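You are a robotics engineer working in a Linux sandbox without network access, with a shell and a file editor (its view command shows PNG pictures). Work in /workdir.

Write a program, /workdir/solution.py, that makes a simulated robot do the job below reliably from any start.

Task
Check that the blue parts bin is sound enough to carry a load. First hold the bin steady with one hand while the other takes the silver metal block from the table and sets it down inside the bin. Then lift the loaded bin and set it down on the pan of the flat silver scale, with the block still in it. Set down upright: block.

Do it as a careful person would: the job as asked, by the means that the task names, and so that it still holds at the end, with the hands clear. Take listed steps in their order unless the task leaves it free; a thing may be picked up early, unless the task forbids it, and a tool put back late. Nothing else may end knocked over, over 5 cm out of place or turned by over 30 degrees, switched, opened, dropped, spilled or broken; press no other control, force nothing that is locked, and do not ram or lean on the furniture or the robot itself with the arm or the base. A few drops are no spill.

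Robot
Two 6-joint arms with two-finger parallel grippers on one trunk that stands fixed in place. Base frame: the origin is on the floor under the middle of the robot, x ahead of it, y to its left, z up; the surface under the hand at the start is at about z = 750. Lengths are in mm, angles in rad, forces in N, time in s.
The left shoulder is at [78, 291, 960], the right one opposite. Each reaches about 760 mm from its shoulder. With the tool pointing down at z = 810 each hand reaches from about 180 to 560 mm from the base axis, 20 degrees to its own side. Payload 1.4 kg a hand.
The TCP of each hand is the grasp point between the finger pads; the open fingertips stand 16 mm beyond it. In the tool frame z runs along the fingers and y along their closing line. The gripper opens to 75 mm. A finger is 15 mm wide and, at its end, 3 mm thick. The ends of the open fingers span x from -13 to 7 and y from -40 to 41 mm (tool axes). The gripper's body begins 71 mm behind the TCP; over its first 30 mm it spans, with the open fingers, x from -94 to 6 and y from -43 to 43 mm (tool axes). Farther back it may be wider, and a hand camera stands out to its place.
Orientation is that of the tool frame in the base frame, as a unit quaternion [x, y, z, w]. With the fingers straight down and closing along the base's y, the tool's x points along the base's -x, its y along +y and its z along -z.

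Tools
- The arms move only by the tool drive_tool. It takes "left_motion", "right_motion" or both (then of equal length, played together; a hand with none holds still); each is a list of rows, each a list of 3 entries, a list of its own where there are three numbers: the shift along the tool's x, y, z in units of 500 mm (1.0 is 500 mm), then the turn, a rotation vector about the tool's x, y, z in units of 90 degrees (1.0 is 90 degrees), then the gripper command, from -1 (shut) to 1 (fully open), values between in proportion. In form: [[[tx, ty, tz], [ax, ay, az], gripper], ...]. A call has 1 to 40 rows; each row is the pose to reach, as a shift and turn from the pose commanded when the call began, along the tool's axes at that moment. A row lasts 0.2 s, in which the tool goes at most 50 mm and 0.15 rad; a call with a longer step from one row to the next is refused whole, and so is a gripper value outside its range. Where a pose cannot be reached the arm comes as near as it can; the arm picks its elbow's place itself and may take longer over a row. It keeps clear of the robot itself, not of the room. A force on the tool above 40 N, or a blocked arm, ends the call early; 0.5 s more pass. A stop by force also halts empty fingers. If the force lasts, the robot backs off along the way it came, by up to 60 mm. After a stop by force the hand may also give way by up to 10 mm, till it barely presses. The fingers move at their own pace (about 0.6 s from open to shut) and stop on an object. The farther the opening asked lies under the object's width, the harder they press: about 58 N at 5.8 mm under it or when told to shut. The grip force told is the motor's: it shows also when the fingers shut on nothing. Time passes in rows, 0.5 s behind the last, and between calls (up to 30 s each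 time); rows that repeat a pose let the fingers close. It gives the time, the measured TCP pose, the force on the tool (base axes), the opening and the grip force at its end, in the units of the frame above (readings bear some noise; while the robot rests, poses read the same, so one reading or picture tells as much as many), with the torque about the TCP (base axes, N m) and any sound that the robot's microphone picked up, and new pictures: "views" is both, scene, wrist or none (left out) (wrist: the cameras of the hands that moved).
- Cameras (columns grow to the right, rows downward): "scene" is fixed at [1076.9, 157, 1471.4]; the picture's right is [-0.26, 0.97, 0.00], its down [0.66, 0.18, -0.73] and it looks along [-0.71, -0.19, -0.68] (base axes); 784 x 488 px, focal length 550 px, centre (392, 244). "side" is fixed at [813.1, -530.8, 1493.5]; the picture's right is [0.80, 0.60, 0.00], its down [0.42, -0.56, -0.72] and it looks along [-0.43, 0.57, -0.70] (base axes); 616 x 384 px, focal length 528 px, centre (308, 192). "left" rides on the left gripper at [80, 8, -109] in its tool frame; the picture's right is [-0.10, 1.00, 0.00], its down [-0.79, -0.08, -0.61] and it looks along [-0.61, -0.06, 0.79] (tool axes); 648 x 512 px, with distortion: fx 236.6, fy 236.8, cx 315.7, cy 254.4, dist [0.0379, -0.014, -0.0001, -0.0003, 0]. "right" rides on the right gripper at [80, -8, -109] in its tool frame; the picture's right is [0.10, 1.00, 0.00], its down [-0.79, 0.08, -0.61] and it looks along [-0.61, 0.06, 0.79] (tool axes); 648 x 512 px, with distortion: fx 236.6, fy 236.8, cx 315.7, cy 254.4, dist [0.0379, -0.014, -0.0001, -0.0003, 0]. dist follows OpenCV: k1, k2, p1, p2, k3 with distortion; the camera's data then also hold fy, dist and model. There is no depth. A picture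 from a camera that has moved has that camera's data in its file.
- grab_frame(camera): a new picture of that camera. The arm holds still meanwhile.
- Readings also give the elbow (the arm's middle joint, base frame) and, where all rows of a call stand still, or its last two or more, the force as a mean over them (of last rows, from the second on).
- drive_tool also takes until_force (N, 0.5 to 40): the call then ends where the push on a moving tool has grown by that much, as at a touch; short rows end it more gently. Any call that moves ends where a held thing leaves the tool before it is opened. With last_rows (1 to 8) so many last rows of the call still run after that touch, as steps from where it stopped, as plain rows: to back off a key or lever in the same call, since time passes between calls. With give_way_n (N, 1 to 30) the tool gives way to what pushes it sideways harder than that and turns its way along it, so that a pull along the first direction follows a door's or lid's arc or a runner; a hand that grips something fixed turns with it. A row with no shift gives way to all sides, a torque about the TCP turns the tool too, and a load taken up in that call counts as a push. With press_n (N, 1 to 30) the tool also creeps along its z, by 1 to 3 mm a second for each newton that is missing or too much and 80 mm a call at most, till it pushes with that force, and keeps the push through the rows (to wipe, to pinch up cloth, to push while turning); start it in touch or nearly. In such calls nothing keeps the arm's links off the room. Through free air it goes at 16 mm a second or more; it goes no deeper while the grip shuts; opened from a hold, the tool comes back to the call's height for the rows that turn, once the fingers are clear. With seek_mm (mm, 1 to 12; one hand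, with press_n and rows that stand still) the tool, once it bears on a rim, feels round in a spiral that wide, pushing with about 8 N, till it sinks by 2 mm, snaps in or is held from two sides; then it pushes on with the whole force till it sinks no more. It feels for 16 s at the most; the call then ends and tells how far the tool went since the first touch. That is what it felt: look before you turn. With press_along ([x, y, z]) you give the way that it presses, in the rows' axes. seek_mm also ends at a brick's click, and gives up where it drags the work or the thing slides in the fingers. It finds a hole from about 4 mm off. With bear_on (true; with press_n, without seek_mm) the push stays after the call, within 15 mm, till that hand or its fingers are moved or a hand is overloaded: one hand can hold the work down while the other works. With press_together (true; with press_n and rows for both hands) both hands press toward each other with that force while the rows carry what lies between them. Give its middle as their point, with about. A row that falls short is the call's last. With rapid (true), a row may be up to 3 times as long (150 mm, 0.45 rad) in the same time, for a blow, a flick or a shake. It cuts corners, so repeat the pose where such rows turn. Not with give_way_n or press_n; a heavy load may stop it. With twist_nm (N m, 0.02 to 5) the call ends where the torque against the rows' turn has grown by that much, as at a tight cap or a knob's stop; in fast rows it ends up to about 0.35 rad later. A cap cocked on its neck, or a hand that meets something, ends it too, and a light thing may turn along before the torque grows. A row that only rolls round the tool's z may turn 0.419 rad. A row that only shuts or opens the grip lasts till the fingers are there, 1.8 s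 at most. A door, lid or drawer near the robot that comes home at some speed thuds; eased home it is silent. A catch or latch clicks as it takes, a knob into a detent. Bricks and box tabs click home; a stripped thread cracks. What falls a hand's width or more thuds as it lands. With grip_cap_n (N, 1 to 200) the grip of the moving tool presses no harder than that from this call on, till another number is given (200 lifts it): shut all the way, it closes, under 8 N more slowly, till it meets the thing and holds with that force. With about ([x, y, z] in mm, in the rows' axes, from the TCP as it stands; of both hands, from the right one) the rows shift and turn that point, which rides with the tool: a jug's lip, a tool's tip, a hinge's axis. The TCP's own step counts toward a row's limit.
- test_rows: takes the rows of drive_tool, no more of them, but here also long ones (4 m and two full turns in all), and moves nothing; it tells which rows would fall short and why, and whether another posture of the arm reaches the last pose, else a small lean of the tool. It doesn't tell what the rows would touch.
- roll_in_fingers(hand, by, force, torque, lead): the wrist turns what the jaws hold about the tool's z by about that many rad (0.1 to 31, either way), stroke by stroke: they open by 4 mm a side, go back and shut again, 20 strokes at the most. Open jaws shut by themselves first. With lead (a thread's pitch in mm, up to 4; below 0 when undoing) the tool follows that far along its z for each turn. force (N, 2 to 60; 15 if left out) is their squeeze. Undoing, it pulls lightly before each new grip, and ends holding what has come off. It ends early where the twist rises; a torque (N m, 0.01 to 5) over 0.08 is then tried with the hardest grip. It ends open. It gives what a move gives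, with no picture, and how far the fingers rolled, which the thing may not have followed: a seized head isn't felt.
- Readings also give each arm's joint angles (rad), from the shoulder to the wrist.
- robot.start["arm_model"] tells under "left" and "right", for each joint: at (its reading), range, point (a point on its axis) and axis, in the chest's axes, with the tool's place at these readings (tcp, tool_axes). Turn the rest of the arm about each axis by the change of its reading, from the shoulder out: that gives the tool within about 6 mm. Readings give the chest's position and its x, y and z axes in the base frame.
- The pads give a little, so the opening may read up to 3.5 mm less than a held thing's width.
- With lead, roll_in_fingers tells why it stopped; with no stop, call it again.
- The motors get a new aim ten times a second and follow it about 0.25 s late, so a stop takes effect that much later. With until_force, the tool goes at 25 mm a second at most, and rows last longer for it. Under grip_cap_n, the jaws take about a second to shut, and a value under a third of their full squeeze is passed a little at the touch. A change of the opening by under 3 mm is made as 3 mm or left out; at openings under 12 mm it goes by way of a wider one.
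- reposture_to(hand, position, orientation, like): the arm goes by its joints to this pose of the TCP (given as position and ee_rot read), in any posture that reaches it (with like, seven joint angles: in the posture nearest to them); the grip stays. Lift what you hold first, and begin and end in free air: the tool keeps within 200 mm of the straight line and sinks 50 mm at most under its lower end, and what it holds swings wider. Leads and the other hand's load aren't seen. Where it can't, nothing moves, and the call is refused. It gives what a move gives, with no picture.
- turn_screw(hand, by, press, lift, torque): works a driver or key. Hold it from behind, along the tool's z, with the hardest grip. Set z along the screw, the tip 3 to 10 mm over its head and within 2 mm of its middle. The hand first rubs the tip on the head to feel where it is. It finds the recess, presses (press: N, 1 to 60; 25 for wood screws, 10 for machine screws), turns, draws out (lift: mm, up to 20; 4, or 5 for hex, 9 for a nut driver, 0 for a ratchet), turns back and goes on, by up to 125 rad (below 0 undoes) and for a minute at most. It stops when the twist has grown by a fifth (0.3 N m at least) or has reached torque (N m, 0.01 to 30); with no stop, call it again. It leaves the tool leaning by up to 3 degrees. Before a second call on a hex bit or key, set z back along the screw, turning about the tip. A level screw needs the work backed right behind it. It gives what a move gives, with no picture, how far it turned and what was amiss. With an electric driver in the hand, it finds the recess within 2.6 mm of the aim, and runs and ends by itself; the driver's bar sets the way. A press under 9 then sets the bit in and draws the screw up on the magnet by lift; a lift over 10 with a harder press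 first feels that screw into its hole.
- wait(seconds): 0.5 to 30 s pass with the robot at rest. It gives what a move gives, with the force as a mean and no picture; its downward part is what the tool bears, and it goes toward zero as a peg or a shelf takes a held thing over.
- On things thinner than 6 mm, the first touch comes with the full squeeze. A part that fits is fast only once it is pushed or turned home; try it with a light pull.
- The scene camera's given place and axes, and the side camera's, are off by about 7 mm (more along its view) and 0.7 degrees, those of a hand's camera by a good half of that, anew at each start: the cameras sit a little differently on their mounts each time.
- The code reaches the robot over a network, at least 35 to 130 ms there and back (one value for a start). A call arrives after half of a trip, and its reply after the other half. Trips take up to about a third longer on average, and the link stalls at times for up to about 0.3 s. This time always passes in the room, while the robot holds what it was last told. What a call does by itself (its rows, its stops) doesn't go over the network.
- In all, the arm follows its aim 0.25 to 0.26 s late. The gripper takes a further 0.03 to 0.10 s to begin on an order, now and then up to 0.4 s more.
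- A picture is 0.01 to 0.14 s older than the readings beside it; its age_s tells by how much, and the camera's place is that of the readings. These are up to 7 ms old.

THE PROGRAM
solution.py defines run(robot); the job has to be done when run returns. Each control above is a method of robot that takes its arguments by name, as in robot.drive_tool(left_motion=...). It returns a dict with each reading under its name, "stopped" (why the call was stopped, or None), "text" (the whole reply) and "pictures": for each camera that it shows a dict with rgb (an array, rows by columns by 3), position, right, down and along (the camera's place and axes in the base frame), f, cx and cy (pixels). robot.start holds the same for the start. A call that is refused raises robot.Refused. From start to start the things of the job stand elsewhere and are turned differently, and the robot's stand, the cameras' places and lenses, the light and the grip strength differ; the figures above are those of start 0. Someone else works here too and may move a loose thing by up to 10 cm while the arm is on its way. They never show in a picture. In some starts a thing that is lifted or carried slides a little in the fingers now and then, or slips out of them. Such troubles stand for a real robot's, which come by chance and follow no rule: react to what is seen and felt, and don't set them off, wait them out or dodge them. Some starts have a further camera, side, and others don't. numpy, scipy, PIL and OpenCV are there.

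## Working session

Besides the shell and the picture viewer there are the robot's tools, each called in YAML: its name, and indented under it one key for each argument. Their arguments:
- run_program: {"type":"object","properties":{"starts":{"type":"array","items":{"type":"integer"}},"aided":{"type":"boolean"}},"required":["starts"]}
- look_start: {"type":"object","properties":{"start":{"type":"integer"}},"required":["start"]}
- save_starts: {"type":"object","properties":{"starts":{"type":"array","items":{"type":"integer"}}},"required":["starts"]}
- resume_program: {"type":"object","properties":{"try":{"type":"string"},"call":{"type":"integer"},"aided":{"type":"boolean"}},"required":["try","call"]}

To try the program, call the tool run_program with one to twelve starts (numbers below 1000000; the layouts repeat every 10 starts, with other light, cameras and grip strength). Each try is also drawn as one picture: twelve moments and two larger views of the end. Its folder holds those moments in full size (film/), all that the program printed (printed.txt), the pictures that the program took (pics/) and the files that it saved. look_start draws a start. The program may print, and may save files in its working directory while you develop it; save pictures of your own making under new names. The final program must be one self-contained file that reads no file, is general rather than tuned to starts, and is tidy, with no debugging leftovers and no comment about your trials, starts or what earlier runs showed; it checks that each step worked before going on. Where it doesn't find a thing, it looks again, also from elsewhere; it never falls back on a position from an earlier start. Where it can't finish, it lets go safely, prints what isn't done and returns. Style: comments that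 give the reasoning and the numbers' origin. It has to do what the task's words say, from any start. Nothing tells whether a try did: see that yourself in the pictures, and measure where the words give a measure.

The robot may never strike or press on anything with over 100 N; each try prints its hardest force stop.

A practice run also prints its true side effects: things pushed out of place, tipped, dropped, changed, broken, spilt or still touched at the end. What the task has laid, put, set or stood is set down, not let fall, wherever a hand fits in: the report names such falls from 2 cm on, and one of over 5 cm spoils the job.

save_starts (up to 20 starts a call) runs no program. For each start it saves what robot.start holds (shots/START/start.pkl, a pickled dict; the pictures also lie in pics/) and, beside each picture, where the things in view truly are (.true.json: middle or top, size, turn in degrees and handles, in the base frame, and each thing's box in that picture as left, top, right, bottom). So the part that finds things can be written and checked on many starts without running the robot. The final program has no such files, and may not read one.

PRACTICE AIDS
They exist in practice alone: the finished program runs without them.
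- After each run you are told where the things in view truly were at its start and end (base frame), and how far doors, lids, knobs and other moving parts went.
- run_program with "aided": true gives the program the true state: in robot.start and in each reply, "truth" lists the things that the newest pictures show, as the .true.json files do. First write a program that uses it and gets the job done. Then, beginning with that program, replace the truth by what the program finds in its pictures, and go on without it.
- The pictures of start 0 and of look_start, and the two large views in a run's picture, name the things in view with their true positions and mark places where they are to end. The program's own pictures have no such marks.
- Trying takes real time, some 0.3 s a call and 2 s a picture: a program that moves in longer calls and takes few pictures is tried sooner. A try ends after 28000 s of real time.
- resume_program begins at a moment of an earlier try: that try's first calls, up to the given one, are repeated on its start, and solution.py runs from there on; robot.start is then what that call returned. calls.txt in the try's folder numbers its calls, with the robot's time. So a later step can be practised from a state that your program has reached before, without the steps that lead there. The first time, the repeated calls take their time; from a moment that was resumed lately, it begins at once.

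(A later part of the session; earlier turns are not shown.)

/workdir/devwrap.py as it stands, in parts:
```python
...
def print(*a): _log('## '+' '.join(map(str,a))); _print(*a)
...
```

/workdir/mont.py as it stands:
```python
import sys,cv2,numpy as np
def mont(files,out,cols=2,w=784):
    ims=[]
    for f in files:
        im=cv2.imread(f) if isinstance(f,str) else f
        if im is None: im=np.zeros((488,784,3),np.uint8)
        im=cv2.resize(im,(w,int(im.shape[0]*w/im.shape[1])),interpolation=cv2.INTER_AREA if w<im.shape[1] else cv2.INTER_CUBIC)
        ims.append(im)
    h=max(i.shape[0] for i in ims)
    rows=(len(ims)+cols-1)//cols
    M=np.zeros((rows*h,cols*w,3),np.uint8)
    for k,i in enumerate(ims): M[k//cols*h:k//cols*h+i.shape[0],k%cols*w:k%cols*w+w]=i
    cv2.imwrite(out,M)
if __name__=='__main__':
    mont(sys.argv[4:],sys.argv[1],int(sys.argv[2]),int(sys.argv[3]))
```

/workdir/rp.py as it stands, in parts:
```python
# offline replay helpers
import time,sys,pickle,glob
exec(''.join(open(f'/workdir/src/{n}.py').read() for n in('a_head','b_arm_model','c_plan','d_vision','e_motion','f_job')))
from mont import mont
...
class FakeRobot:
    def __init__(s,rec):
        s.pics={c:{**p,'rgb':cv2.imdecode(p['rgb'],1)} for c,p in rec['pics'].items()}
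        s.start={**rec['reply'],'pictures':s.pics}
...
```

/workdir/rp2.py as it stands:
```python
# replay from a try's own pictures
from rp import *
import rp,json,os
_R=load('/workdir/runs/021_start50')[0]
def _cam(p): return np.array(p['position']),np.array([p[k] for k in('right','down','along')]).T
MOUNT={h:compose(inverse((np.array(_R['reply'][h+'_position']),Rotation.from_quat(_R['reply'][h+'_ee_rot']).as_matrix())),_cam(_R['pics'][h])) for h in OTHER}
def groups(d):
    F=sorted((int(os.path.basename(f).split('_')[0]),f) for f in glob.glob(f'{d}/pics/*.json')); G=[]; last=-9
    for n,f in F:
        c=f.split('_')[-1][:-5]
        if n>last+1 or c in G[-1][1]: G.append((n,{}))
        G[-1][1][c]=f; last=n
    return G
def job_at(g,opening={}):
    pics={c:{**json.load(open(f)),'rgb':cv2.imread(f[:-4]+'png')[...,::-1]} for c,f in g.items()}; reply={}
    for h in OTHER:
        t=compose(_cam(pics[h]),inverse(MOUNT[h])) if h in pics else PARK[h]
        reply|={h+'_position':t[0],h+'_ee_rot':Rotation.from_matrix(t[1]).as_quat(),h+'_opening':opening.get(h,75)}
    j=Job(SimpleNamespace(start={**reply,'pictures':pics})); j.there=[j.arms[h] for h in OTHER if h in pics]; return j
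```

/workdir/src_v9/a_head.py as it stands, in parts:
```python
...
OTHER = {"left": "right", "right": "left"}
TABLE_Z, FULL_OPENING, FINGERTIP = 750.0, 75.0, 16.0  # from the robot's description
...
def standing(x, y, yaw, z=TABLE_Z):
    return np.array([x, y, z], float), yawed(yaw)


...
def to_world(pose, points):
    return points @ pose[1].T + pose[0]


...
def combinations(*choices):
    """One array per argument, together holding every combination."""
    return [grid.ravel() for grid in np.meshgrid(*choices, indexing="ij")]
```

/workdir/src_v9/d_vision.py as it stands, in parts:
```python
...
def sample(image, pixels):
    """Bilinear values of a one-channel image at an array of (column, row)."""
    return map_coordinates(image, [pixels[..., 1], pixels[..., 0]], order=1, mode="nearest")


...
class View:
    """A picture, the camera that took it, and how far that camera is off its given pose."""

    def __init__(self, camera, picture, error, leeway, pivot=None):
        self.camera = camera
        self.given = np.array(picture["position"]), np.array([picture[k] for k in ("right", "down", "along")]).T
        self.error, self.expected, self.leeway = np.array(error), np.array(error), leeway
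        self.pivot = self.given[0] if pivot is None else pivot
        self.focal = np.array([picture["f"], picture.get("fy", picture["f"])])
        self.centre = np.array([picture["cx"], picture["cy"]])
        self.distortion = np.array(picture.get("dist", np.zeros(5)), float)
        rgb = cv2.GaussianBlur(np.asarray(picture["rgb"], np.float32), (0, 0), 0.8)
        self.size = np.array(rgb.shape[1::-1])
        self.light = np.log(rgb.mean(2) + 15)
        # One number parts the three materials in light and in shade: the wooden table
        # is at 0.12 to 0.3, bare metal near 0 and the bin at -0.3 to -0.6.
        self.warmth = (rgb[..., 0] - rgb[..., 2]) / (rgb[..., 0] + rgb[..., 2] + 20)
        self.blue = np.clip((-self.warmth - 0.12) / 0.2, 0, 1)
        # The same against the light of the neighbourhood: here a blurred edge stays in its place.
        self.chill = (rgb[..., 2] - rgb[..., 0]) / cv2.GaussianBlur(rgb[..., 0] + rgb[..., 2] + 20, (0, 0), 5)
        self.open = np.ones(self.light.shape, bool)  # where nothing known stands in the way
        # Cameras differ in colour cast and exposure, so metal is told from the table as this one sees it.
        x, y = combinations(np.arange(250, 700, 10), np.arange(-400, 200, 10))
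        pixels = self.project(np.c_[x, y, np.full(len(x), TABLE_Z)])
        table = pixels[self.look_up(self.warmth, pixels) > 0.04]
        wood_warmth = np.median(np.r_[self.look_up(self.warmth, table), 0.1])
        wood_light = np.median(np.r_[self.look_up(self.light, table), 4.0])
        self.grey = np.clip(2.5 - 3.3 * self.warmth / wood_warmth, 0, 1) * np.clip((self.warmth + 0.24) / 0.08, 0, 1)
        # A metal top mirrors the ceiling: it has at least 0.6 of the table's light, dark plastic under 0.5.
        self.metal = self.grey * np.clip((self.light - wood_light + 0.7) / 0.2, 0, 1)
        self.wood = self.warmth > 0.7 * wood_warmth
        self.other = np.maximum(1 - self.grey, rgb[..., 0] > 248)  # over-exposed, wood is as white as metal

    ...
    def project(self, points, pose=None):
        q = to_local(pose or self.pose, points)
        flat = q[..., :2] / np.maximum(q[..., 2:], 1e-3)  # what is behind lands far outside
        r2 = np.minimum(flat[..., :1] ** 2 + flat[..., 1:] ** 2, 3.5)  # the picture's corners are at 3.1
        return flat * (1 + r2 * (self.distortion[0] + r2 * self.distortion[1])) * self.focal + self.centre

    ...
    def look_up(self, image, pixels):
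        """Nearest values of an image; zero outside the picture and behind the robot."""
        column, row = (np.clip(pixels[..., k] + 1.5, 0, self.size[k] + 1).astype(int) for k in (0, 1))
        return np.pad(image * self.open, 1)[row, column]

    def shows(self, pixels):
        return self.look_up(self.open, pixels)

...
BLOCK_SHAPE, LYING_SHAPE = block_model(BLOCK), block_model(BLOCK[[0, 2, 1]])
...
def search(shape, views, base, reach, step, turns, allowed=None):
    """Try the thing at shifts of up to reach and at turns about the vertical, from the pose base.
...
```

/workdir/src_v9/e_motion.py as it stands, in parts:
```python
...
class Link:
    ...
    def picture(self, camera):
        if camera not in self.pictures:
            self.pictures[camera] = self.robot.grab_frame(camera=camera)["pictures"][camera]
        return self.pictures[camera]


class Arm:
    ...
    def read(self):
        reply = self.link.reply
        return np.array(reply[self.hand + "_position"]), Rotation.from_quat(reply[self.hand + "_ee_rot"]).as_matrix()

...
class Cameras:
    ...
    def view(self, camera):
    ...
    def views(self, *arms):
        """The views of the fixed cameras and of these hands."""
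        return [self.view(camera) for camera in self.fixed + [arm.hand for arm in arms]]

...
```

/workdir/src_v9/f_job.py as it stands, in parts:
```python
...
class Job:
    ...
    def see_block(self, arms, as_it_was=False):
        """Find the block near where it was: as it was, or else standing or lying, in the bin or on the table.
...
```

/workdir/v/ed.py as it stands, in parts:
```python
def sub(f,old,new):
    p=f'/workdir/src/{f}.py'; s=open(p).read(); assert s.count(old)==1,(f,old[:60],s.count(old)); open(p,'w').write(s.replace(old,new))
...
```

View /workdir/v/film_r.png

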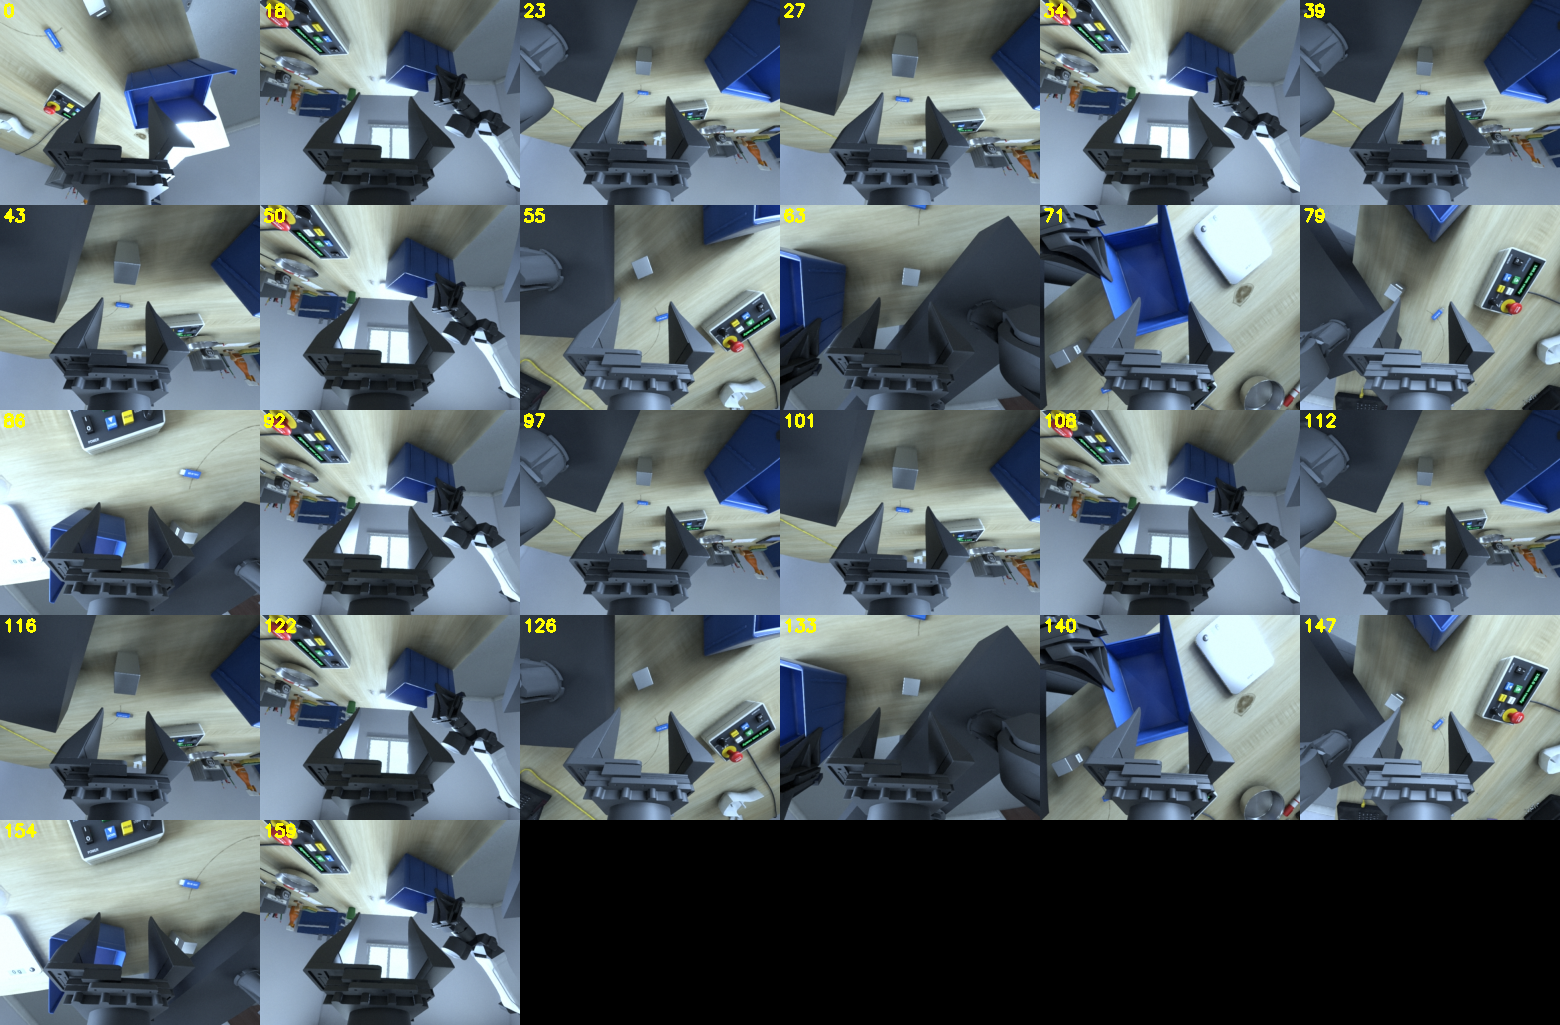

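View /workdir/v/film.png

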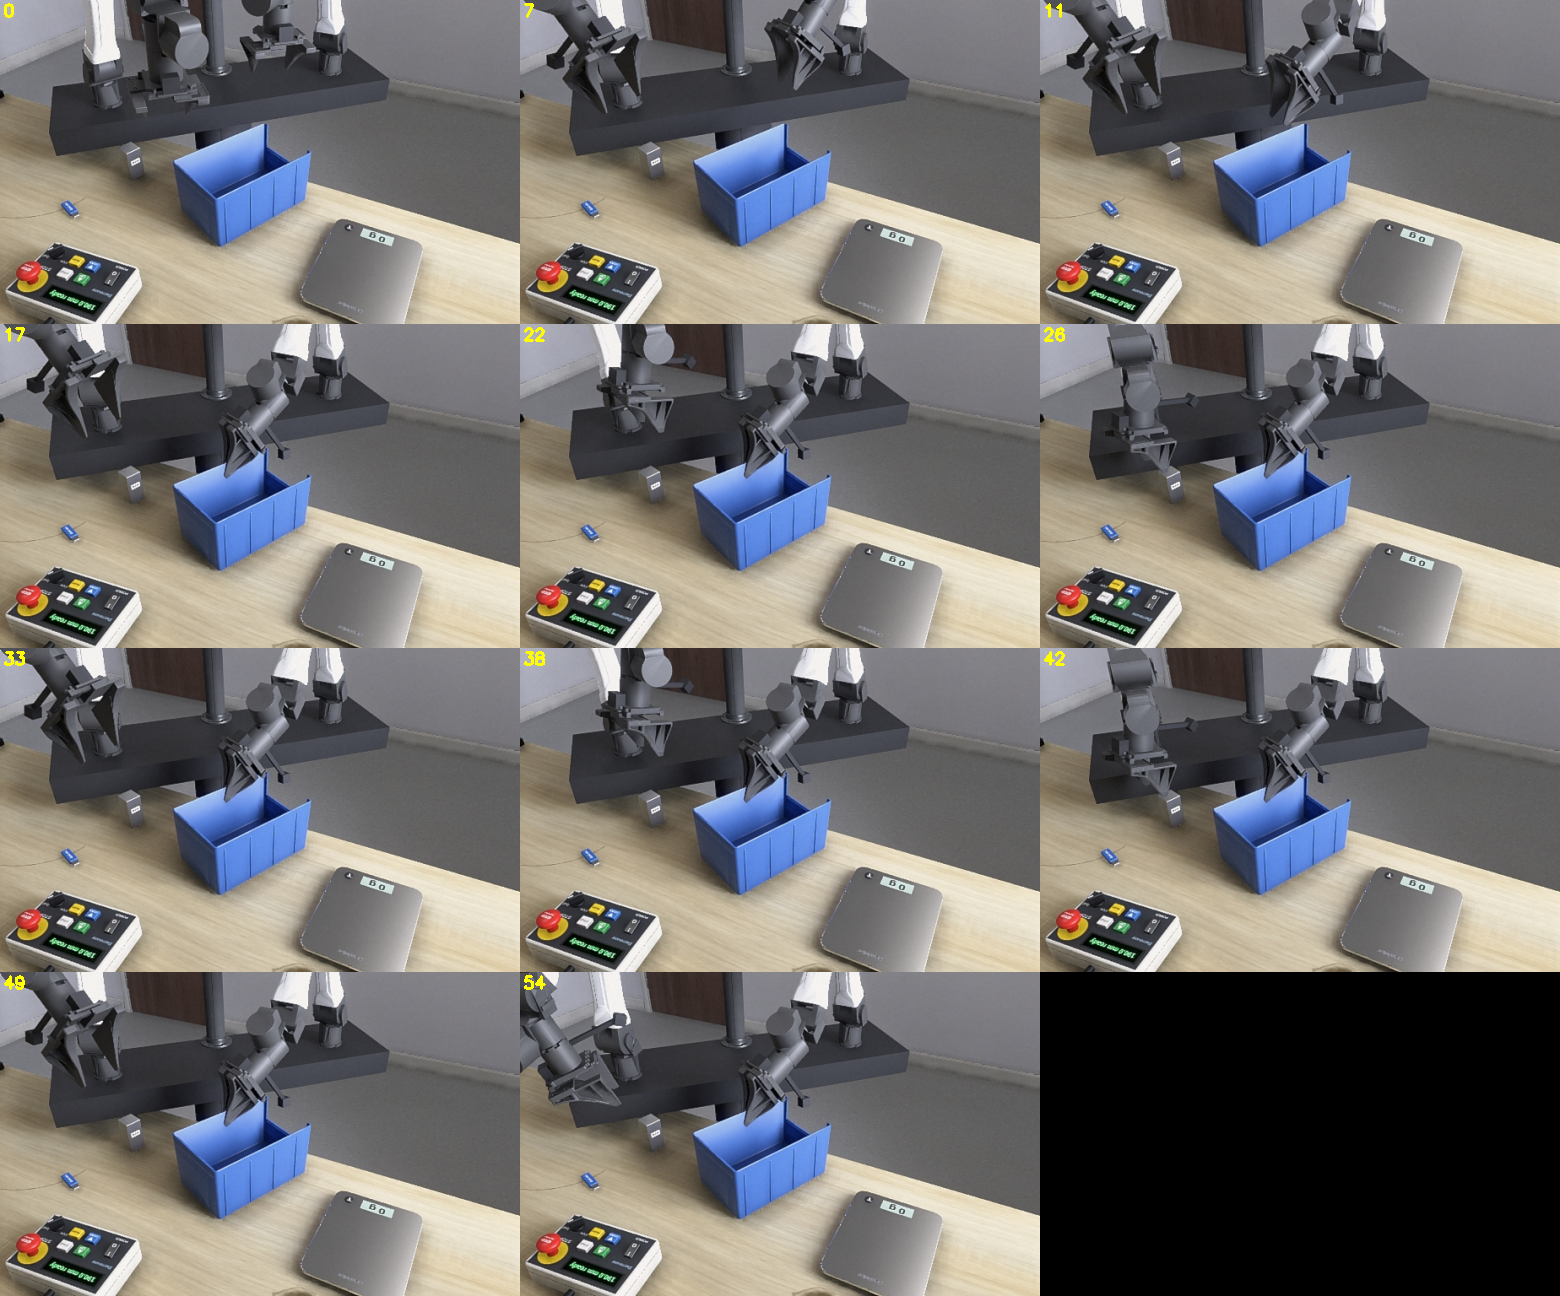

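```bash
cd /workdir && export OMP_NUM_THREADS=1 OPENBLAS_NUM_THREADS=1 && sed -n '/^class Mount/,$p' src/e_motion.py; cat > t67.py <<'E'
from rp2 import *
d='runs/043_start143'
G=groups(d)
blk=standing(228,-272,np.radians(118),787)
for n,g in G:
    if 'right' not in g: continue
    j=job_at(g); j.bin=standing(413,-61,np.radians(-160)); j.scale=standing(665,84,np.radians(-135)); j.block=blk
    s=f'{n} '
    for v in j.cameras.views(j.arms['right']):
        px=v.project(to_world(blk,BLOCK_SHAPE.top))
        x, y = combinations(np.arange(250, 700, 10), np.arange(-400, 200, 10))
        pixels = v.project(np.c_[x, y, np.full(len(x), TABLE_Z)])
        w=v.look_up(v.warmth,pixels); tb=pixels[w>0.04]
        s+=f'| {v.camera} sh {v.shows(px).mean():.1f} w {np.median(v.look_up(v.warmth,px)):.2f} met {v.look_up(v.metal,px).mean():.2f} wood {np.median(np.r_[v.look_up(v.warmth,tb),.1]):.2f} n{len(tb)} '
    f=j.see_block([j.arms['right']],as_it_was=True); f2=j.see_block([j.arms['right']])
    print(s,'=>',round(f.score,2),[v.camera for v in f.views],round(f2.score,2),[v.camera for v in f2.views])
E
python3 t67.py
```

```text
0 | scene sh 1.0 w 0.02 met 0.85 wood 0.09 n1191 | side sh 1.0 w -0.02 met 0.87 wood 0.10 n1312 | right sh 0.2 w 0.00 met 0.25 wood 0.07 n1  => 0.82 ['scene', 'side'] 0.82 ['scene', 'side']
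16 | scene sh 0.0 w 0.00 met 0.00 wood 0.09 n947 | side sh 1.0 w -0.02 met 0.96 wood 0.10 n1313 | right sh 0.0 w 0.00 met 0.00 wood 0.27 n11  => 0.61 ['side'] 0.61 ['side']
21 | scene sh 0.0 w 0.00 met 0.00 wood 0.09 n945 | side sh 1.0 w -0.01 met 0.93 wood 0.10 n1312 | right sh 1.0 w -0.13 met 1.00 wood 0.04 n2  => 0.6 ['side'] 0.6 ['side']
25 | scene sh 0.0 w 0.00 met 0.00 wood 0.09 n946 | side sh 0.1 w 0.00 met 0.12 wood 0.10 n1312 | right sh 1.0 w -0.14 met 1.00 wood 0.07 n1  => 0.0 [] 0.36 ['side']
32 | scene sh 0.0 w 0.00 met 0.00 wood 0.09 n947 | side sh 1.0 w -0.01 met 0.95 wood 0.10 n1312 | right sh 0.0 w 0.00 met 0.00 wood 0.36 n10  => 0.62 ['side'] 0.62 ['side']
37 | scene sh 0.0 w 0.00 met 0.00 wood 0.09 n943 | side sh 1.0 w -0.01 met 0.94 wood 0.10 n1311 | right sh 1.0 w -0.13 met 1.00 wood 0.04 n2  => 0.6 ['side'] 0.6 ['side']
41 | scene sh 0.0 w 0.00 met 0.00 wood 0.09 n945 | side sh 0.1 w 0.00 met 0.12 wood 0.10 n1311 | right sh 1.0 w -0.14 met 1.00 wood 0.10 n0  => 0.0 [] 0.37 ['side']
48 | scene sh 0.0 w 0.00 met 0.00 wood 0.09 n944 | side sh 1.0 w -0.01 met 0.96 wood 0.10 n1311 | right sh 0.0 w 0.00 met 0.00 wood 0.39 n10  => 0.61 ['side'] 0.61 ['side']
53 | scene sh 0.0 w 0.00 met 0.00 wood 0.09 n947 | side sh 1.0 w -0.01 met 0.96 wood 0.10 n1311 | right sh 1.0 w -0.11 met 1.00 wood 0.10 n0  => 0.61 ['side'] 0.61 ['side']
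61 | scene sh 0.0 w 0.00 met 0.00 wood 0.09 n947 | side sh 1.0 w -0.01 met 0.93 wood 0.10 n1311 | right sh 1.0 w -0.12 met 1.00 wood 0.10 n0  => 0.6 ['side'] 0.6 ['side']
69 | scene sh 0.0 w 0.00 met 0.00 wood 0.09 n942 | side sh 0.0 w 0.00 met 0.00 wood 0.10 n1275 | right sh 1.0 w -0.15 met 1.00 wood 0.10 n0  => 0.0 [] 0.0 []
77 | scene sh 0.0 w 0.00 met 0.00 wood 0.09 n944 | side sh 1.0 w -0.01 met 0.96 wood 0.10 n1310 | right sh 0.8 w -0.02 met 0.75 wood 0.10 n0  => 0.61 ['side'] 0.61 ['side']
84 | scene sh 0.0 w 0.00 met 0.00 wood 0.09 n942 | side sh 0.0 w 0.00 met 0.00 wood 0.10 n1275 | right sh 1.0 w -0.05 met 0.98 wood 0.48 n5  => 0.0 [] 0.0 []
90 | scene sh 0.0 w 0.00 met 0.00 wood 0.09 n945 | side sh 1.0 w -0.01 met 0.96 wood 0.10 n1308 | right sh 0.0 w 0.00 met 0.00 wood 0.26 n13  => 0.61 ['side'] 0.61 ['side']
95 | scene sh 0.0 w 0.00 met 0.00 wood 0.09 n947 | side sh 1.0 w -0.01 met 0.93 wood 0.10 n1309 | right sh 1.0 w -0.13 met 1.00 wood 0.07 n1  => 0.6 ['side'] 0.6 ['side']
99 | scene sh 0.0 w 0.00 met 0.00 wood 0.09 n947 | side sh 0.1 w 0.00 met 0.12 wood 0.10 n1308 | right sh 1.0 w -0.14 met 1.00 wood 0.04 n3  => 0.0 [] 0.36 ['side']
106 | scene sh 0.0 w 0.00 met 0.00 wood 0.09 n944 | side sh 1.0 w -0.02 met 0.95 wood 0.10 n1308 | right sh 0.0 w 0.00 met 0.00 wood 0.38 n9  => 0.61 ['side'] 0.61 ['side']
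110 | scene sh 0.0 w 0.00 met 0.00 wood 0.09 n943 | side sh 1.0 w -0.01 met 0.93 wood 0.10 n1309 | right sh 1.0 w -0.14 met 1.00 wood 0.04 n2  => 0.6 ['side'] 0.6 ['side']
114 | scene sh 0.0 w 0.00 met 0.00 wood 0.09 n944 | side sh 0.1 w 0.00 met 0.12 wood 0.10 n1310 | right sh 1.0 w -0.14 met 1.00 wood 0.04 n2  => 0.0 [] 0.36 ['side']
120 | scene sh 0.0 w 0.00 met 0.00 wood 0.09 n942 | side sh 1.0 w -0.01 met 0.96 wood 0.10 n1307 | right sh 0.0 w 0.00 met 0.00 wood 0.35 n12  => 0.61 ['side'] 0.61 ['side']
124 | scene sh 0.0 w 0.00 met 0.00 wood 0.09 n946 | side sh 1.0 w -0.02 met 0.95 wood 0.10 n1308 | right sh 1.0 w -0.11 met 1.00 wood 0.10 n0  => 0.6 ['side'] 0.6 ['side']
131 | scene sh 0.0 w 0.00 met 0.00 wood 0.09 n945 | side sh 1.0 w -0.01 met 0.94 wood 0.10 n1309 | right sh 1.0 w -0.11 met 1.00 wood 0.10 n0  => 0.59 ['side'] 0.59 ['side']
138 | scene sh 0.0 w 0.00 met 0.00 wood 0.09 n940 | side sh 0.0 w 0.00 met 0.00 wood 0.10 n1277 | right sh 1.0 w -0.15 met 1.00 wood 0.10 n0  => 0.0 [] 0.0 []
145 | scene sh 0.0 w 0.00 met 0.00 wood 0.09 n946 | side sh 1.0 w -0.02 met 0.95 wood 0.10 n1306 | right sh 0.6 w -0.02 met 0.62 wood 0.10 n0  => 0.61 ['side'] 0.61 ['side']
152 | scene sh 0.0 w 0.00 met 0.00 wood 0.09 n941 | side sh 0.0 w 0.00 met 0.00 wood 0.10 n1274 | right sh 1.0 w -0.05 met 0.97 wood 0.48 n5  => 0.0 [] 0.0 []
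157 | scene sh 0.0 w 0.00 met 0.00 wood 0.09 n943 | side sh 1.0 w -0.02 met 0.96 wood 0.10 n1306 | right sh 0.0 w 0.00 met 0.00 wood 0.31 n12  => 0.61 ['side'] 0.61 ['side']
```

View /workdir/runs/043_start143/pics/027_right.png

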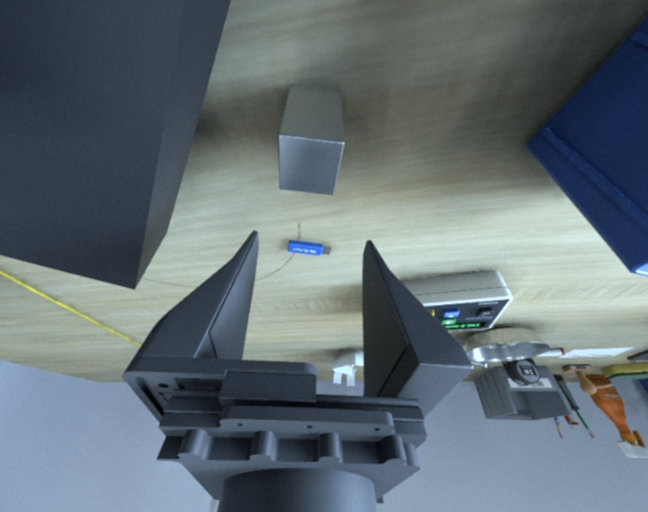

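```bash
cd /workdir && export OMP_NUM_THREADS=1 OPENBLAS_NUM_THREADS=1 && grep -n "class Cameras" -A75 src/*.py | cut -d- -f3- | head -110; ls shots | wc -l; ls shots | tr '\n' ' '; ls -d runs/*/ | sed 's/.*_start//' | sort -un | wc -l; nproc; ls shots/0 shots/0/pics
```

```text
src/e_motion.py:176:class Cameras:
    """Makes views of the latest pictures, and keeps what is learnt about the cameras' errors."""

    def __init__(self, link, arms):
        self.link, self.arms = link, arms
        self.fixed = [camera for camera in link.pictures if camera not in arms]
        self.mounts = {camera: SimpleNamespace(error=np.zeros(6), leeway=FIXED_LEEWAY) for camera in self.fixed} | arms

    def view(self, camera):
        mount = self.mounts[camera]
        pivot = mount.read[0] if camera in self.arms else None
        view = View(camera, self.link.picture(camera), mount.error, mount.leeway, pivot)
        for arm in self.arms.values():
            centres, radii = arm.balls()
            view.hide(centres, radii + (7 if arm is mount else 15))  # a hand's own place in its picture is better known
        return view

    def views(self, *arms):
        """The views of the fixed cameras and of these hands."""
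        return [self.view(camera) for camera in self.fixed + [arm.hand for arm in arms]]

    def forget(self, fixed_too):
        """Learn the errors anew; a false match may have spoilt them."""
        for camera, mount in self.mounts.items():
            if camera in self.arms or fixed_too:
                mount.error, mount.leeway = np.zeros(6), HAND_LEEWAY if camera in self.arms else FIXED_LEEWAY

    def adopt(self, sighting):
        for view in sighting.views:
            mount = self.mounts[view.camera]
            mount.error, mount.leeway = view.error, np.maximum(mount.leeway / 2, LEAST_LEEWAY)
        return sighting.pose
40
0 1 10 11 12 13 14 15 16 17 18 19 2 20 21 22 23 24 25 26 27 28 29 3 30 31 32 33 34 35 36 37 38 39 4 5 6 7 8 9 108
1
shots/0:
pics
start.pkl

shots/0/pics:
000_left.json
000_left.png
000_left.true.json
000_right.json
000_right.png
000_right.true.json
000_scene.json
000_scene.png
000_scene.true.json
000_side.json
000_side.png
000_side.true.json
```

```bash
cd /workdir && export OMP_NUM_THREADS=1 OPENBLAS_NUM_THREADS=1 && cat > t68.py <<'E'
from rp2 import *
import re
S={}
for d in sorted(glob.glob('runs/*_start*'))+glob.glob('shots/*'):
    s=int(re.search(r'(\d+)$',d).group(1))
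    if all(os.path.exists(f'{d}/pics/000_{c}.png') for c in('left','right','scene')) and (s not in S or d.startswith('shots')): S[s]=d
pickle.dump(S,open('v/S.pkl','wb'))
rows=[]
for s,d in sorted(S.items()):
    g={c:f'{d}/pics/000_{c}.json' for c in('scene','side','left','right') if os.path.exists(f'{d}/pics/000_{c}.json')}
    j=job_at(g); r={}
    for c in g:
        v=j.cameras.view(c); rgb=j.link.pictures[c]['rgb'].astype(float)
        x, y = combinations(np.arange(250, 700, 10), np.arange(-400, 200, 10))
        px=v.project(np.c_[x, y, np.full(len(x), TABLE_Z)]); px=px[v.shows(px)]
        w=v.look_up(v.warmth,px); 
        tab=np.percentile(w,70)
        if c in OTHER: ref=np.median(v.warmth[420:460,230:380]); lum=np.median(rgb[420:460,230:380])
        else:
            x,y=combinations(np.arange(-60,150,10),np.arange(-400,400,10)); px=v.project(np.c_[x,y,0*x+852]); px=px[v.shows(px)]
            ref=np.median(v.look_up(v.warmth,px)) if len(px)>10 else np.nan; lum=np.exp(np.median(v.look_up(v.light,px)))-15
        r[c]=(tab,ref,lum,np.percentile(w,3))
    rows.append((s,r))
pickle.dump(rows,open('v/cast.pkl','wb'))
print(len(rows))
for c in('scene','side','left','right'):
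    A=np.array([r[c] for s,r in rows if c in r]); q=lambda a:np.round(np.nanpercentile(a,[0,3,10,50,90,97,100]),2).tolist()
    print(c,len(A)); print('  table',q(A[:,0])); print('  ref  ',q(A[:,1])); print('  diff ',q(A[:,0]-A[:,1])); print('  lum',q(A[:,2])); print('  blue',q(A[:,3]))
print([(s,c,round(r[c][0],2),round(r[c][1],2)) for s,r in rows for c in r if r[c][0]<0.06])
E
python3 t68.py 2>&1 | tail -30
```

```text
116
scene 116
  table [0.0, 0.08, 0.1, 0.13, 0.16, 0.17, 0.18]
  ref   [-0.08, -0.06, -0.05, -0.02, 0.01, 0.02, 0.04]
  diff  [0.03, 0.12, 0.13, 0.15, 0.16, 0.17, 0.17]
  lum [37.35, 40.72, 42.78, 50.89, 62.56, 66.68, 109.6]
  blue [-0.58, -0.56, -0.55, -0.49, -0.44, -0.42, -0.38]
side 116
  table [0.04, 0.06, 0.09, 0.13, 0.17, 0.18, 0.34]
  ref   [-0.12, -0.08, -0.05, -0.02, 0.02, 0.04, 0.22]
  diff  [0.09, 0.13, 0.13, 0.15, 0.16, 0.17, 0.18]
  lum [35.38, 40.03, 43.52, 50.23, 61.46, 66.46, 74.08]
  blue [-0.6, -0.57, -0.56, -0.49, -0.43, -0.4, -0.28]
left 116
  table [-0.03, 0.07, 0.09, 0.13, 0.17, 0.18, 0.18]
  ref   [-0.16, -0.07, -0.04, -0.0, 0.03, 0.05, 0.05]
  diff  [0.09, 0.11, 0.12, 0.13, 0.15, 0.15, 0.16]
  lum [24.0, 25.45, 29.5, 36.0, 45.0, 49.55, 53.0]
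  blue [-0.63, -0.55, -0.54, -0.47, -0.35, -0.29, -0.23]
right 116
  table [-0.01, 0.06, 0.08, 0.14, 0.17, 0.19, 0.23]
  ref   [-0.14, -0.07, -0.04, -0.0, 0.03, 0.06, 0.08]
  diff  [0.09, 0.1, 0.12, 0.14, 0.15, 0.15, 0.16]
  lum [22.0, 24.0, 28.0, 34.5, 42.0, 44.0, 46.0]
  blue [-0.59, -0.56, -0.54, -0.49, -0.38, -0.34, -0.31]
[(3, 'side', np.float32(0.05), np.float32(-0.1)), (37, 'side', np.float32(0.04), np.float32(-0.05)), (38, 'scene', np.float32(0.0), np.float32(-0.03)), (47, 'right', np.float32(0.06), np.float32(-0.06)), (54, 'side', np.float32(0.04), np.float32(-0.12)), (123, 'scene', np.float32(0.06), np.float32(-0.08)), (128, 'left', np.float32(-0.03), np.float32(-0.16)), (143, 'left', np.float32(0.04), np.float32(-0.07)), (143, 'right', np.float32(-0.01), np.float32(-0.14)), (147, 'side', np.float32(0.04), np.float32(-0.09)), (147, 'left', np.float32(0.05), np.float32(-0.06)), (148, 'right', np.float32(0.06), np.float32(-0.1))]
```

```bash
cd /workdir && export OMP_NUM_THREADS=1 OPENBLAS_NUM_THREADS=1 && cat > t69.py <<'E'
from rp2 import *
for d in ['runs/043_start143','runs/043_start148','runs/043_start140','runs/043_start147']+glob.glob('runs/*_start128'):
  for c in('left','right','side'):
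    out=[]
    for n,g in groups(d):
        if c not in g: continue
        j=job_at(g); v=j.cameras.view(c)
        if c in OTHER:
            y,z=combinations(np.arange(-30,31,3),np.arange(-100,-74,3)); px=v.project(to_world(j.arms[c].read,np.c_[0*y+6,y,z]))
        else:
            x,y=combinations(np.arange(-60,150,10),np.arange(-400,400,10)); px=v.project(np.c_[x,y,0*x+852]); px=px[v.shows(px)]
        out.append(round(float(np.median(sample(v.warmth,px))),2))
    print(d,c,out[:22],px.min(0),px.max(0))
E
python3 t69.py
```

```text
runs/043_start143 left [-0.08, -0.09, -0.08] [180.3 376.4] [454.9 499. ]
runs/043_start143 right [-0.14, -0.12, -0.16, -0.16, -0.11, -0.16, -0.16, -0.12, -0.16, -0.14, -0.16, -0.16, -0.14, -0.12, -0.16, -0.16, -0.12, -0.16, -0.16, -0.12, -0.16, -0.14] [170.  380.2] [453.7 507.3]
runs/043_start143 side [-0.04, -0.04, -0.04, -0.04, -0.04, -0.04, -0.04, -0.04, -0.04, -0.04, -0.04, -0.04, -0.04, -0.04, -0.04, -0.04, -0.04, -0.04, -0.04, -0.04, -0.04, -0.04] [74.  64.6] [439.6 151.9]
runs/043_start148 left [-0.03, -0.01, -0.0, -0.03] [180.3 376.4] [455. 499.]
runs/043_start148 right [-0.09, -0.06, -0.06, -0.05, -0.06, -0.08, -0.06, -0.06, -0.06, -0.06, -0.06, -0.06, -0.06, -0.06, -0.06, -0.06, -0.06, -0.06] [170.1 380.1] [453.7 507.2]
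runs/043_start148 side [-0.01, -0.0, -0.0, 0.0, 0.0, 0.0, 0.0, 0.0, 0.0, 0.0, 0.0, -0.0, -0.01, -0.01, -0.01, -0.01, -0.01, -0.01] [380.1  73.1] [596.3 304.9]
runs/043_start140 left [0.05, 0.07, 0.08, 0.05] [180.3 376.4] [454.9 499. ]
runs/043_start140 right [-0.02, 0.0, -0.0, 0.02, 0.02, -0.0, -0.01, -0.01, -0.0, -0.01, -0.01, -0.01, -0.01, -0.01, -0.01] [170.1 380.1] [453.7 507.3]
runs/043_start140 side [-0.01, 0.0, 0.0, 0.0, -0.0, -0.01, 0.0, 0.0, -0.0, -0.0, -0.0, -0.0, -0.0, -0.0, -0.0] [-0.3 38.7] [293.6 294.6]
runs/043_start147 left [-0.06, -0.06, -0.06, -0.07, -0.05, -0.06, -0.07, -0.06, -0.06, -0.07] [180.3 376.4] [454.9 499. ]
runs/043_start147 right [-0.02, -0.01, -0.01, -0.01, -0.0, -0.0, -0.0, -0.01, -0.01, -0.01, -0.0, -0.01, -0.01, -0.01, -0.01, -0.01, -0.01, -0.01, -0.01, -0.01, -0.01, -0.01] [170.1 380.1] [453.7 507.3]
runs/043_start147 side [-0.09, -0.09, -0.09, -0.09, -0.09, -0.09, -0.09, -0.09, -0.09, -0.09, -0.09, -0.09, -0.09, -0.09, -0.09, -0.09, -0.09, -0.09, -0.09, -0.09, -0.09, -0.09] [-0.4 80.2] [316.2 255.1]
runs/029_start128 left [-0.16, -0.16, -0.16, -0.16] [180.3 376.4] [454.9 499. ]
runs/029_start128 right [0.02, 0.04, 0.04, 0.04, 0.04, 0.02, 0.04, 0.03, 0.04, 0.04, 0.03, 0.03, 0.04, 0.04, 0.03, 0.03] [170.1 380.2] [453.7 507.3]
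runs/029_start128 side [-0.05, -0.05, -0.05, -0.05, -0.05, -0.05, -0.05, -0.05, -0.05, -0.05, -0.05, -0.05, -0.05, -0.05, -0.05, -0.05] [37.3 72.6] [299.8 255.8]
```

save_starts:
  starts: [5000,5001,5002,5003,5004,5005,5006,5007,5008,5009,5010,5011,5012,5013,5014,5015,5016,5017,5018,5019]

```text
shots/5000: start.pkl, pics/000_scene.true.json, pics/000_right.true.json, pics/000_left.true.json, pics/000_side.true.json
shots/5001: start.pkl, pics/000_scene.true.json, pics/000_right.true.json, pics/000_left.true.json, pics/000_side.true.json
shots/5002: start.pkl, pics/000_scene.true.json, pics/000_right.true.json, pics/000_left.true.json, pics/000_side.true.json
shots/5003: start.pkl, pics/000_scene.true.json, pics/000_right.true.json, pics/000_left.true.json, pics/000_side.true.json
shots/5004: start.pkl, pics/000_scene.true.json, pics/000_right.true.json, pics/000_left.true.json, pics/000_side.true.json
shots/5005: start.pkl, pics/000_scene.true.json, pics/000_right.true.json, pics/000_left.true.json, pics/000_side.true.json
shots/5006: start.pkl, pics/000_scene.true.json, pics/000_right.true.json, pics/000_left.true.json, pics/000_side.true.json
shots/5007: start.pkl, pics/000_scene.true.json, pics/000_right.true.json, pics/000_left.true.json, pics/000_side.true.json
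shots/5008: start.pkl, pics/000_scene.true.json, pics/000_right.true.json, pics/000_left.true.json, pics/000_side.true.json
shots/5009: start.pkl, pics/000_scene.true.json, pics/000_right.true.json, pics/000_left.true.json, pics/000_side.true.json
shots/5010: start.pkl, pics/000_scene.true.json, pics/000_right.true.json, pics/000_left.true.json, pics/000_side.true.json
shots/5011: start.pkl, pics/000_scene.true.json, pics/000_right.true.json, pics/000_left.true.json, pics/000_side.true.json
shots/5012: start.pkl, pics/000_scene.true.json, pics/000_right.true.json, pics/000_left.true.json, pics/000_side.true.json
shots/5013: start.pkl, pics/000_scene.true.json, pics/000_right.true.json, pics/000_left.true.json, pics/000_side.true.json
shots/5014: start.pkl, pics/000_scene.true.json, pics/000_right.true.json, pics/000_left.true.json, pics/000_side.true.json
shots/5015: start.pkl, pics/000_scene.true.json, pics/000_right.true.json, pics/000_left.true.json, pics/000_side.true.json
shots/5016: start.pkl, pics/000_scene.true.json, pics/000_right.true.json, pics/000_left.true.json, pics/000_side.true.json
shots/5017: start.pkl, pics/000_scene.true.json, pics/000_right.true.json, pics/000_left.true.json, pics/000_side.true.json
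shots/5018: start.pkl, pics/000_scene.true.json, pics/000_right.true.json, pics/000_left.true.json, pics/000_side.true.json
shots/5019: start.pkl, pics/000_scene.true.json, pics/000_right.true.json, pics/000_left.true.json, pics/000_side.true.json
```

```bash
cd /workdir && cat v/ed.py; sed -n 1,70p src/a_head.py; sed -n 1,60p src/e_motion.py; sed -n 160,178p src/e_motion.py
```

```text
def sub(f,old,new):
    p=f'/workdir/src/{f}.py'; s=open(p).read(); assert s.count(old)==1,(f,old[:60],s.count(old)); open(p,'w').write(s.replace(old,new))
def between_(f,a,b,new):
    p=f'/workdir/src/{f}.py'; s=open(p).read(); i=s.index(a); k=s.index(b,i); open(p,'w').write(s[:i]+new+s[k:])
"""Load test of the blue parts bin.

One hand grips a side wall of the bin and holds it while the other stands the
metal block inside. The holding hand then carries the bin to the scale.

Units are mm and rad, in the robot's base frame. A pose is a pair (place, axes):
a point and a rotation matrix whose columns are the thing's own x, y and z.
The frames of bin and scale have their origin under their middle, the block's
is in its middle; the bin's low front and the scale's display lie towards -y.
"""
import itertools
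import re
from collections import namedtuple
from copy import copy
from types import SimpleNamespace

import cv2
import numpy as np
from scipy.ndimage import map_coordinates, maximum_filter
from scipy.spatial.distance import cdist
from scipy.spatial.transform import Rotation

DEG = np.pi / 180
UP = np.array([0.0, 0.0, 1.0])
OTHER = {"left": "right", "right": "left"}
TABLE_Z, FULL_OPENING, FINGERTIP = 750.0, 75.0, 16.0  # from the robot's description

# Sizes of the things, measured in pictures.
BIN_TOP = np.array([74.5, 117.0])   # half width and length, outside, at the rim
BIN_FOOT = np.array([71.0, 112.5])  # the same at the foot: the walls taper
BIN_HEIGHT, BIN_FRONT_HEIGHT = 125.0, 68.0
BIN_WALL, BIN_FLOOR = 3.0, 4.0      # thicknesses
BIN_POST = 11.0                     # strip of full height on each side of the low front
BIN_LEDGE = 10.0                    # stacking ledge inside the back wall
BIN_LABEL = np.array([[-59, -114, 21], [59, -114, 21], [59, -114, 61], [-59, -114, 61.0]])  # with 5 mm to spare
BLOCK = np.array([18.0, 18.0, 37.5])  # half sizes
LABEL_RISE = 7.5                      # the label on one of its faces is this far above the middle
LABEL, LABEL_TEXT = np.array([11.0, 6.0]), np.array([9.0, 2.0])  # half sizes
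SCALE = np.array([85.0, 110.0])       # half sizes
SCALE_HEIGHT, SCALE_CORNER = 18.0, 20.0
PAN = np.array([0.0, 17.5, SCALE_HEIGHT])  # middle of the plate beyond the display
TARE, TARE_RADIUS = np.array([55.0, -86.0, SCALE_HEIGHT]), 9.0


class Trouble(Exception):
    """A step did not work; the job looks again and goes on from what it sees."""


# ---------------------------------------------------------------- geometry

def turn(vector):
    """Rotation matrix (or matrices) of rotation vector(s)."""
    vector = np.asarray(vector, float)
    return Rotation.from_rotvec(vector.reshape(-1, 3)).as_matrix().reshape(vector.shape + (3,))


def turn_vector(axes):
    return Rotation.from_matrix(axes).as_rotvec()


def yawed(angle):
    return turn(np.multiply.outer(angle, UP))


def standing(x, y, yaw, z=TABLE_Z):
    return np.array([x, y, z], float), yawed(yaw)


def yaw_of(pose):
    return np.arctan2(pose[1][1, 0], pose[1][0, 0])


# ---------------------------------------------------------------- arms and cameras

ROW_TIME, MAX_ROWS = 0.2, 40  # from the description of drive_tool, as are the units below
SHIFT_UNIT, TURN_UNIT = 500.0, np.pi / 2
FREE, CAREFUL, GENTLE = 200.0, 110.0, 55.0  # top speeds in mm/s
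RADIAN = 330.0                              # a turn of 1 rad counts as this many mm
HANGING_LAG, MOST_LAG = 45.0, 125.0         # with the bin off the ground the tool hangs 50 to 95 mm from its aim
# How far off a camera may be, from the robot's description; each match of it with the others narrows that.
HAND_LEEWAY, FIXED_LEEWAY, LEAST_LEEWAY = spread(9, 3 * DEG), spread(6, 0.6 * DEG), spread(1.5, 0.15 * DEG)


def way_length(a, b):
    distance, angle = gap(a, b)
    return max(distance, RADIAN * angle)


class Link:
    """The robot, with its latest readings and the pictures taken since."""

    def __init__(self, robot):
        self.robot = robot
        self.reply = robot.start
        self.pictures = dict(robot.start["pictures"])

    def drive(self, hand, rows, **options):
        try:
            self.reply = self.robot.drive_tool(**{hand + "_motion": rows}, views="none", **options)
        except self.robot.Refused as refusal:
            raise Trouble(f"the {hand} arm refused a move: {refusal}")
        self.pictures = {}

    def reposture(self, hand, pose):
        """Command a pose outright, in the arm's present posture. Tells whether the robot agreed."""
        quaternion = Rotation.from_matrix(pose[1]).as_quat().tolist()
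        try:
            self.reply = self.robot.reposture_to(hand=hand, position=pose[0].tolist(), orientation=quaternion,
                                                 like=self.reply[hand + "_joint angles"])
        except self.robot.Refused:
            return False
        self.pictures = {}
        return True

    def picture(self, camera):
        if camera not in self.pictures:
            self.pictures[camera] = self.robot.grab_frame(camera=camera)["pictures"][camera]
        return self.pictures[camera]


class Arm:
    """One arm. Three poses matter: the commanded one (aim), the one read, and the true one.

    The joints are soft, so a load pulls the read pose centimetres off the aim. The true
    pose is a few degrees and mm off the read one; the hand's camera tells by how much.
    """

    def __init__(self, link, hand):
        self.link, self.hand = link, hand
        self.aim = self.read
                return
            self.move(goal, GENTLE, lead=True)

    def wipe(self, stroke, force):
        """Press straight down with this force, keep it up through a level stroke, and come off again."""
        goal, press = self.read[0] + stroke, {"press_n": force, "press_along": (-UP @ self.aim[1]).tolist()}
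        self.drive(self.aim, GENTLE, **press)
        for _ in range(2):  # against the friction the tool trails its aim by about 35 mm
            self.drive(shifted(self.aim, (goal - self.read[0]) * [1, 1, 0]), GENTLE, **press)
        self.set_aim(shifted(self.read, 20 * UP))

    def set_opening(self, opening):
        self.asked_opening = opening
        self.drive(self.aim, GENTLE, rest=4)  # the fingers take up to 0.4 s to begin and 0.6 s to shut


class Cameras:
    """Makes views of the latest pictures, and keeps what is learnt about the cameras' errors."""
```

```bash
cd /workdir && export OMP_NUM_THREADS=1 OPENBLAS_NUM_THREADS=1 && sed -i "s#open(f'/workdir/src/{n}.py')#open(f'/workdir/{SRC}/{n}.py')#; s#^import time,sys,pickle,glob#import time,sys,pickle,glob,os\nSRC=os.environ.get('SRC','src')#" rp.py && head -c 700 shots/3/pics/000_scene.true.json && cd v && cat > e20.py <<'E'
from ed import *
sub('d_vision','''    def __init__(self, camera, picture, error, leeway, pivot=None):
''','''    def __init__(self, camera, picture, error, leeway, pivot=None, cast=0.0):
''')
sub('d_vision','''        rgb = cv2.GaussianBlur(np.asarray(picture["rgb"], np.float32), (0, 0), 0.8)
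''','''        gains = np.float32(np.array([1 - cast, 1, 1 + cast]) / (1 - abs(cast)))  # none under 1: glare stays white
        rgb = cv2.GaussianBlur(np.minimum(np.asarray(picture["rgb"], np.float32) * gains, 255), (0, 0), 0.8)
''')
sub('d_vision','''        # Cameras differ in colour cast and exposure, so metal''','''        # Light and exposure differ from view to view, so metal''')
sub('e_motion','''class Cameras:
    """Makes views''','''# Points on the robot's own grey plastic: the top of the trunk's plate, and a gripper's back (tool frame).
PLATE_TOP = np.transpose(combinations(np.arange(-60, 150, 10), np.arange(-400, 401, 10), [852]))
GRIPPER_BACK = np.transpose(combinations([6], np.arange(-30, 31, 3), np.arange(-100, -74, 3)))


class Cameras:
    """Makes views''')
sub('e_motion','''for camera in self.fixed} | arms

    def view(self, camera):
        mount = self.mounts[camera]
        pivot = mount.read[0] if camera in self.arms else None
        view = View(camera, self.link.picture(camera), mount.error, mount.leeway, pivot)
''','''for camera in self.fixed} | arms
        self.casts = {}
        for camera in self.mounts:
            self.casts[camera] = self.colour_cast(camera)

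    def colour_cast(self, camera):
        """The warmth that this camera gives to plain grey. It may be as large as that which tells wood from metal."""
        view = self.view(camera)
        if camera in self.arms:
            pixels = view.project(to_world(self.arms[camera].read, GRIPPER_BACK))
        else:
            pixels = view.project(PLATE_TOP)
            pixels = pixels[view.shows(pixels)]
        warmth = sample(view.warmth, pixels)
        warmth = warmth[np.abs(warmth) < 0.3]  # the bin may stand in front
        return np.median(warmth) if len(warmth) > 50 else 0.0

    def view(self, camera):
        mount = self.mounts[camera]
        pivot = mount.read[0] if camera in self.arms else None
        view = View(camera, self.link.picture(camera), mount.error, mount.leeway, pivot, self.casts.get(camera, 0.0))
''')
E
python3 e20.py && cd .. && grep -n "def combinations" -A4 src/*.py
```

```text
{"time_s": 0.0, "things": [{"name": "blue parts bin", "centre": [413.0, -61.0, 812.0], "size": [150.0, 235.0, 125.0], "yaw": -160.0, "tilt": 0, "foot_top_z": [750.0, 875.0], "handles": [[373.0, 47.0, 815.0]], "box": [324, 198, 459, 385]}, {"name": "short test block", "centre": [228.0, -272.0, 787.0], "size": [36.0, 36.0, 75.0], "yaw": 118.0, "tilt": 0, "foot_top_z": [750.0, 825.0], "box": [189, 369, 232, 433]}, {"name": "cover bin", "top": [413.0, -61.0, 754.0], "size": [136.0, 221.0], "yaw": -160.0}, {"name": "parts scale pan", "top": [677.0, 72.0, 768.0], "size": [146.0, 140.0], "yaw": -135.0}, {"name": "usb stick", "centre": [316.0, -410.0, 754.0], "size": [18.0, 8.0, 56.0], "yaw": -65.0,src/a_head.py:143:def combinations(*choices):
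src/a_head.py-144-    """One array per argument, together holding every combination."""
src/a_head.py-145-    return [grid.ravel() for grid in np.meshgrid(*choices, indexing="ij")]
src/a_head.py-146-
```

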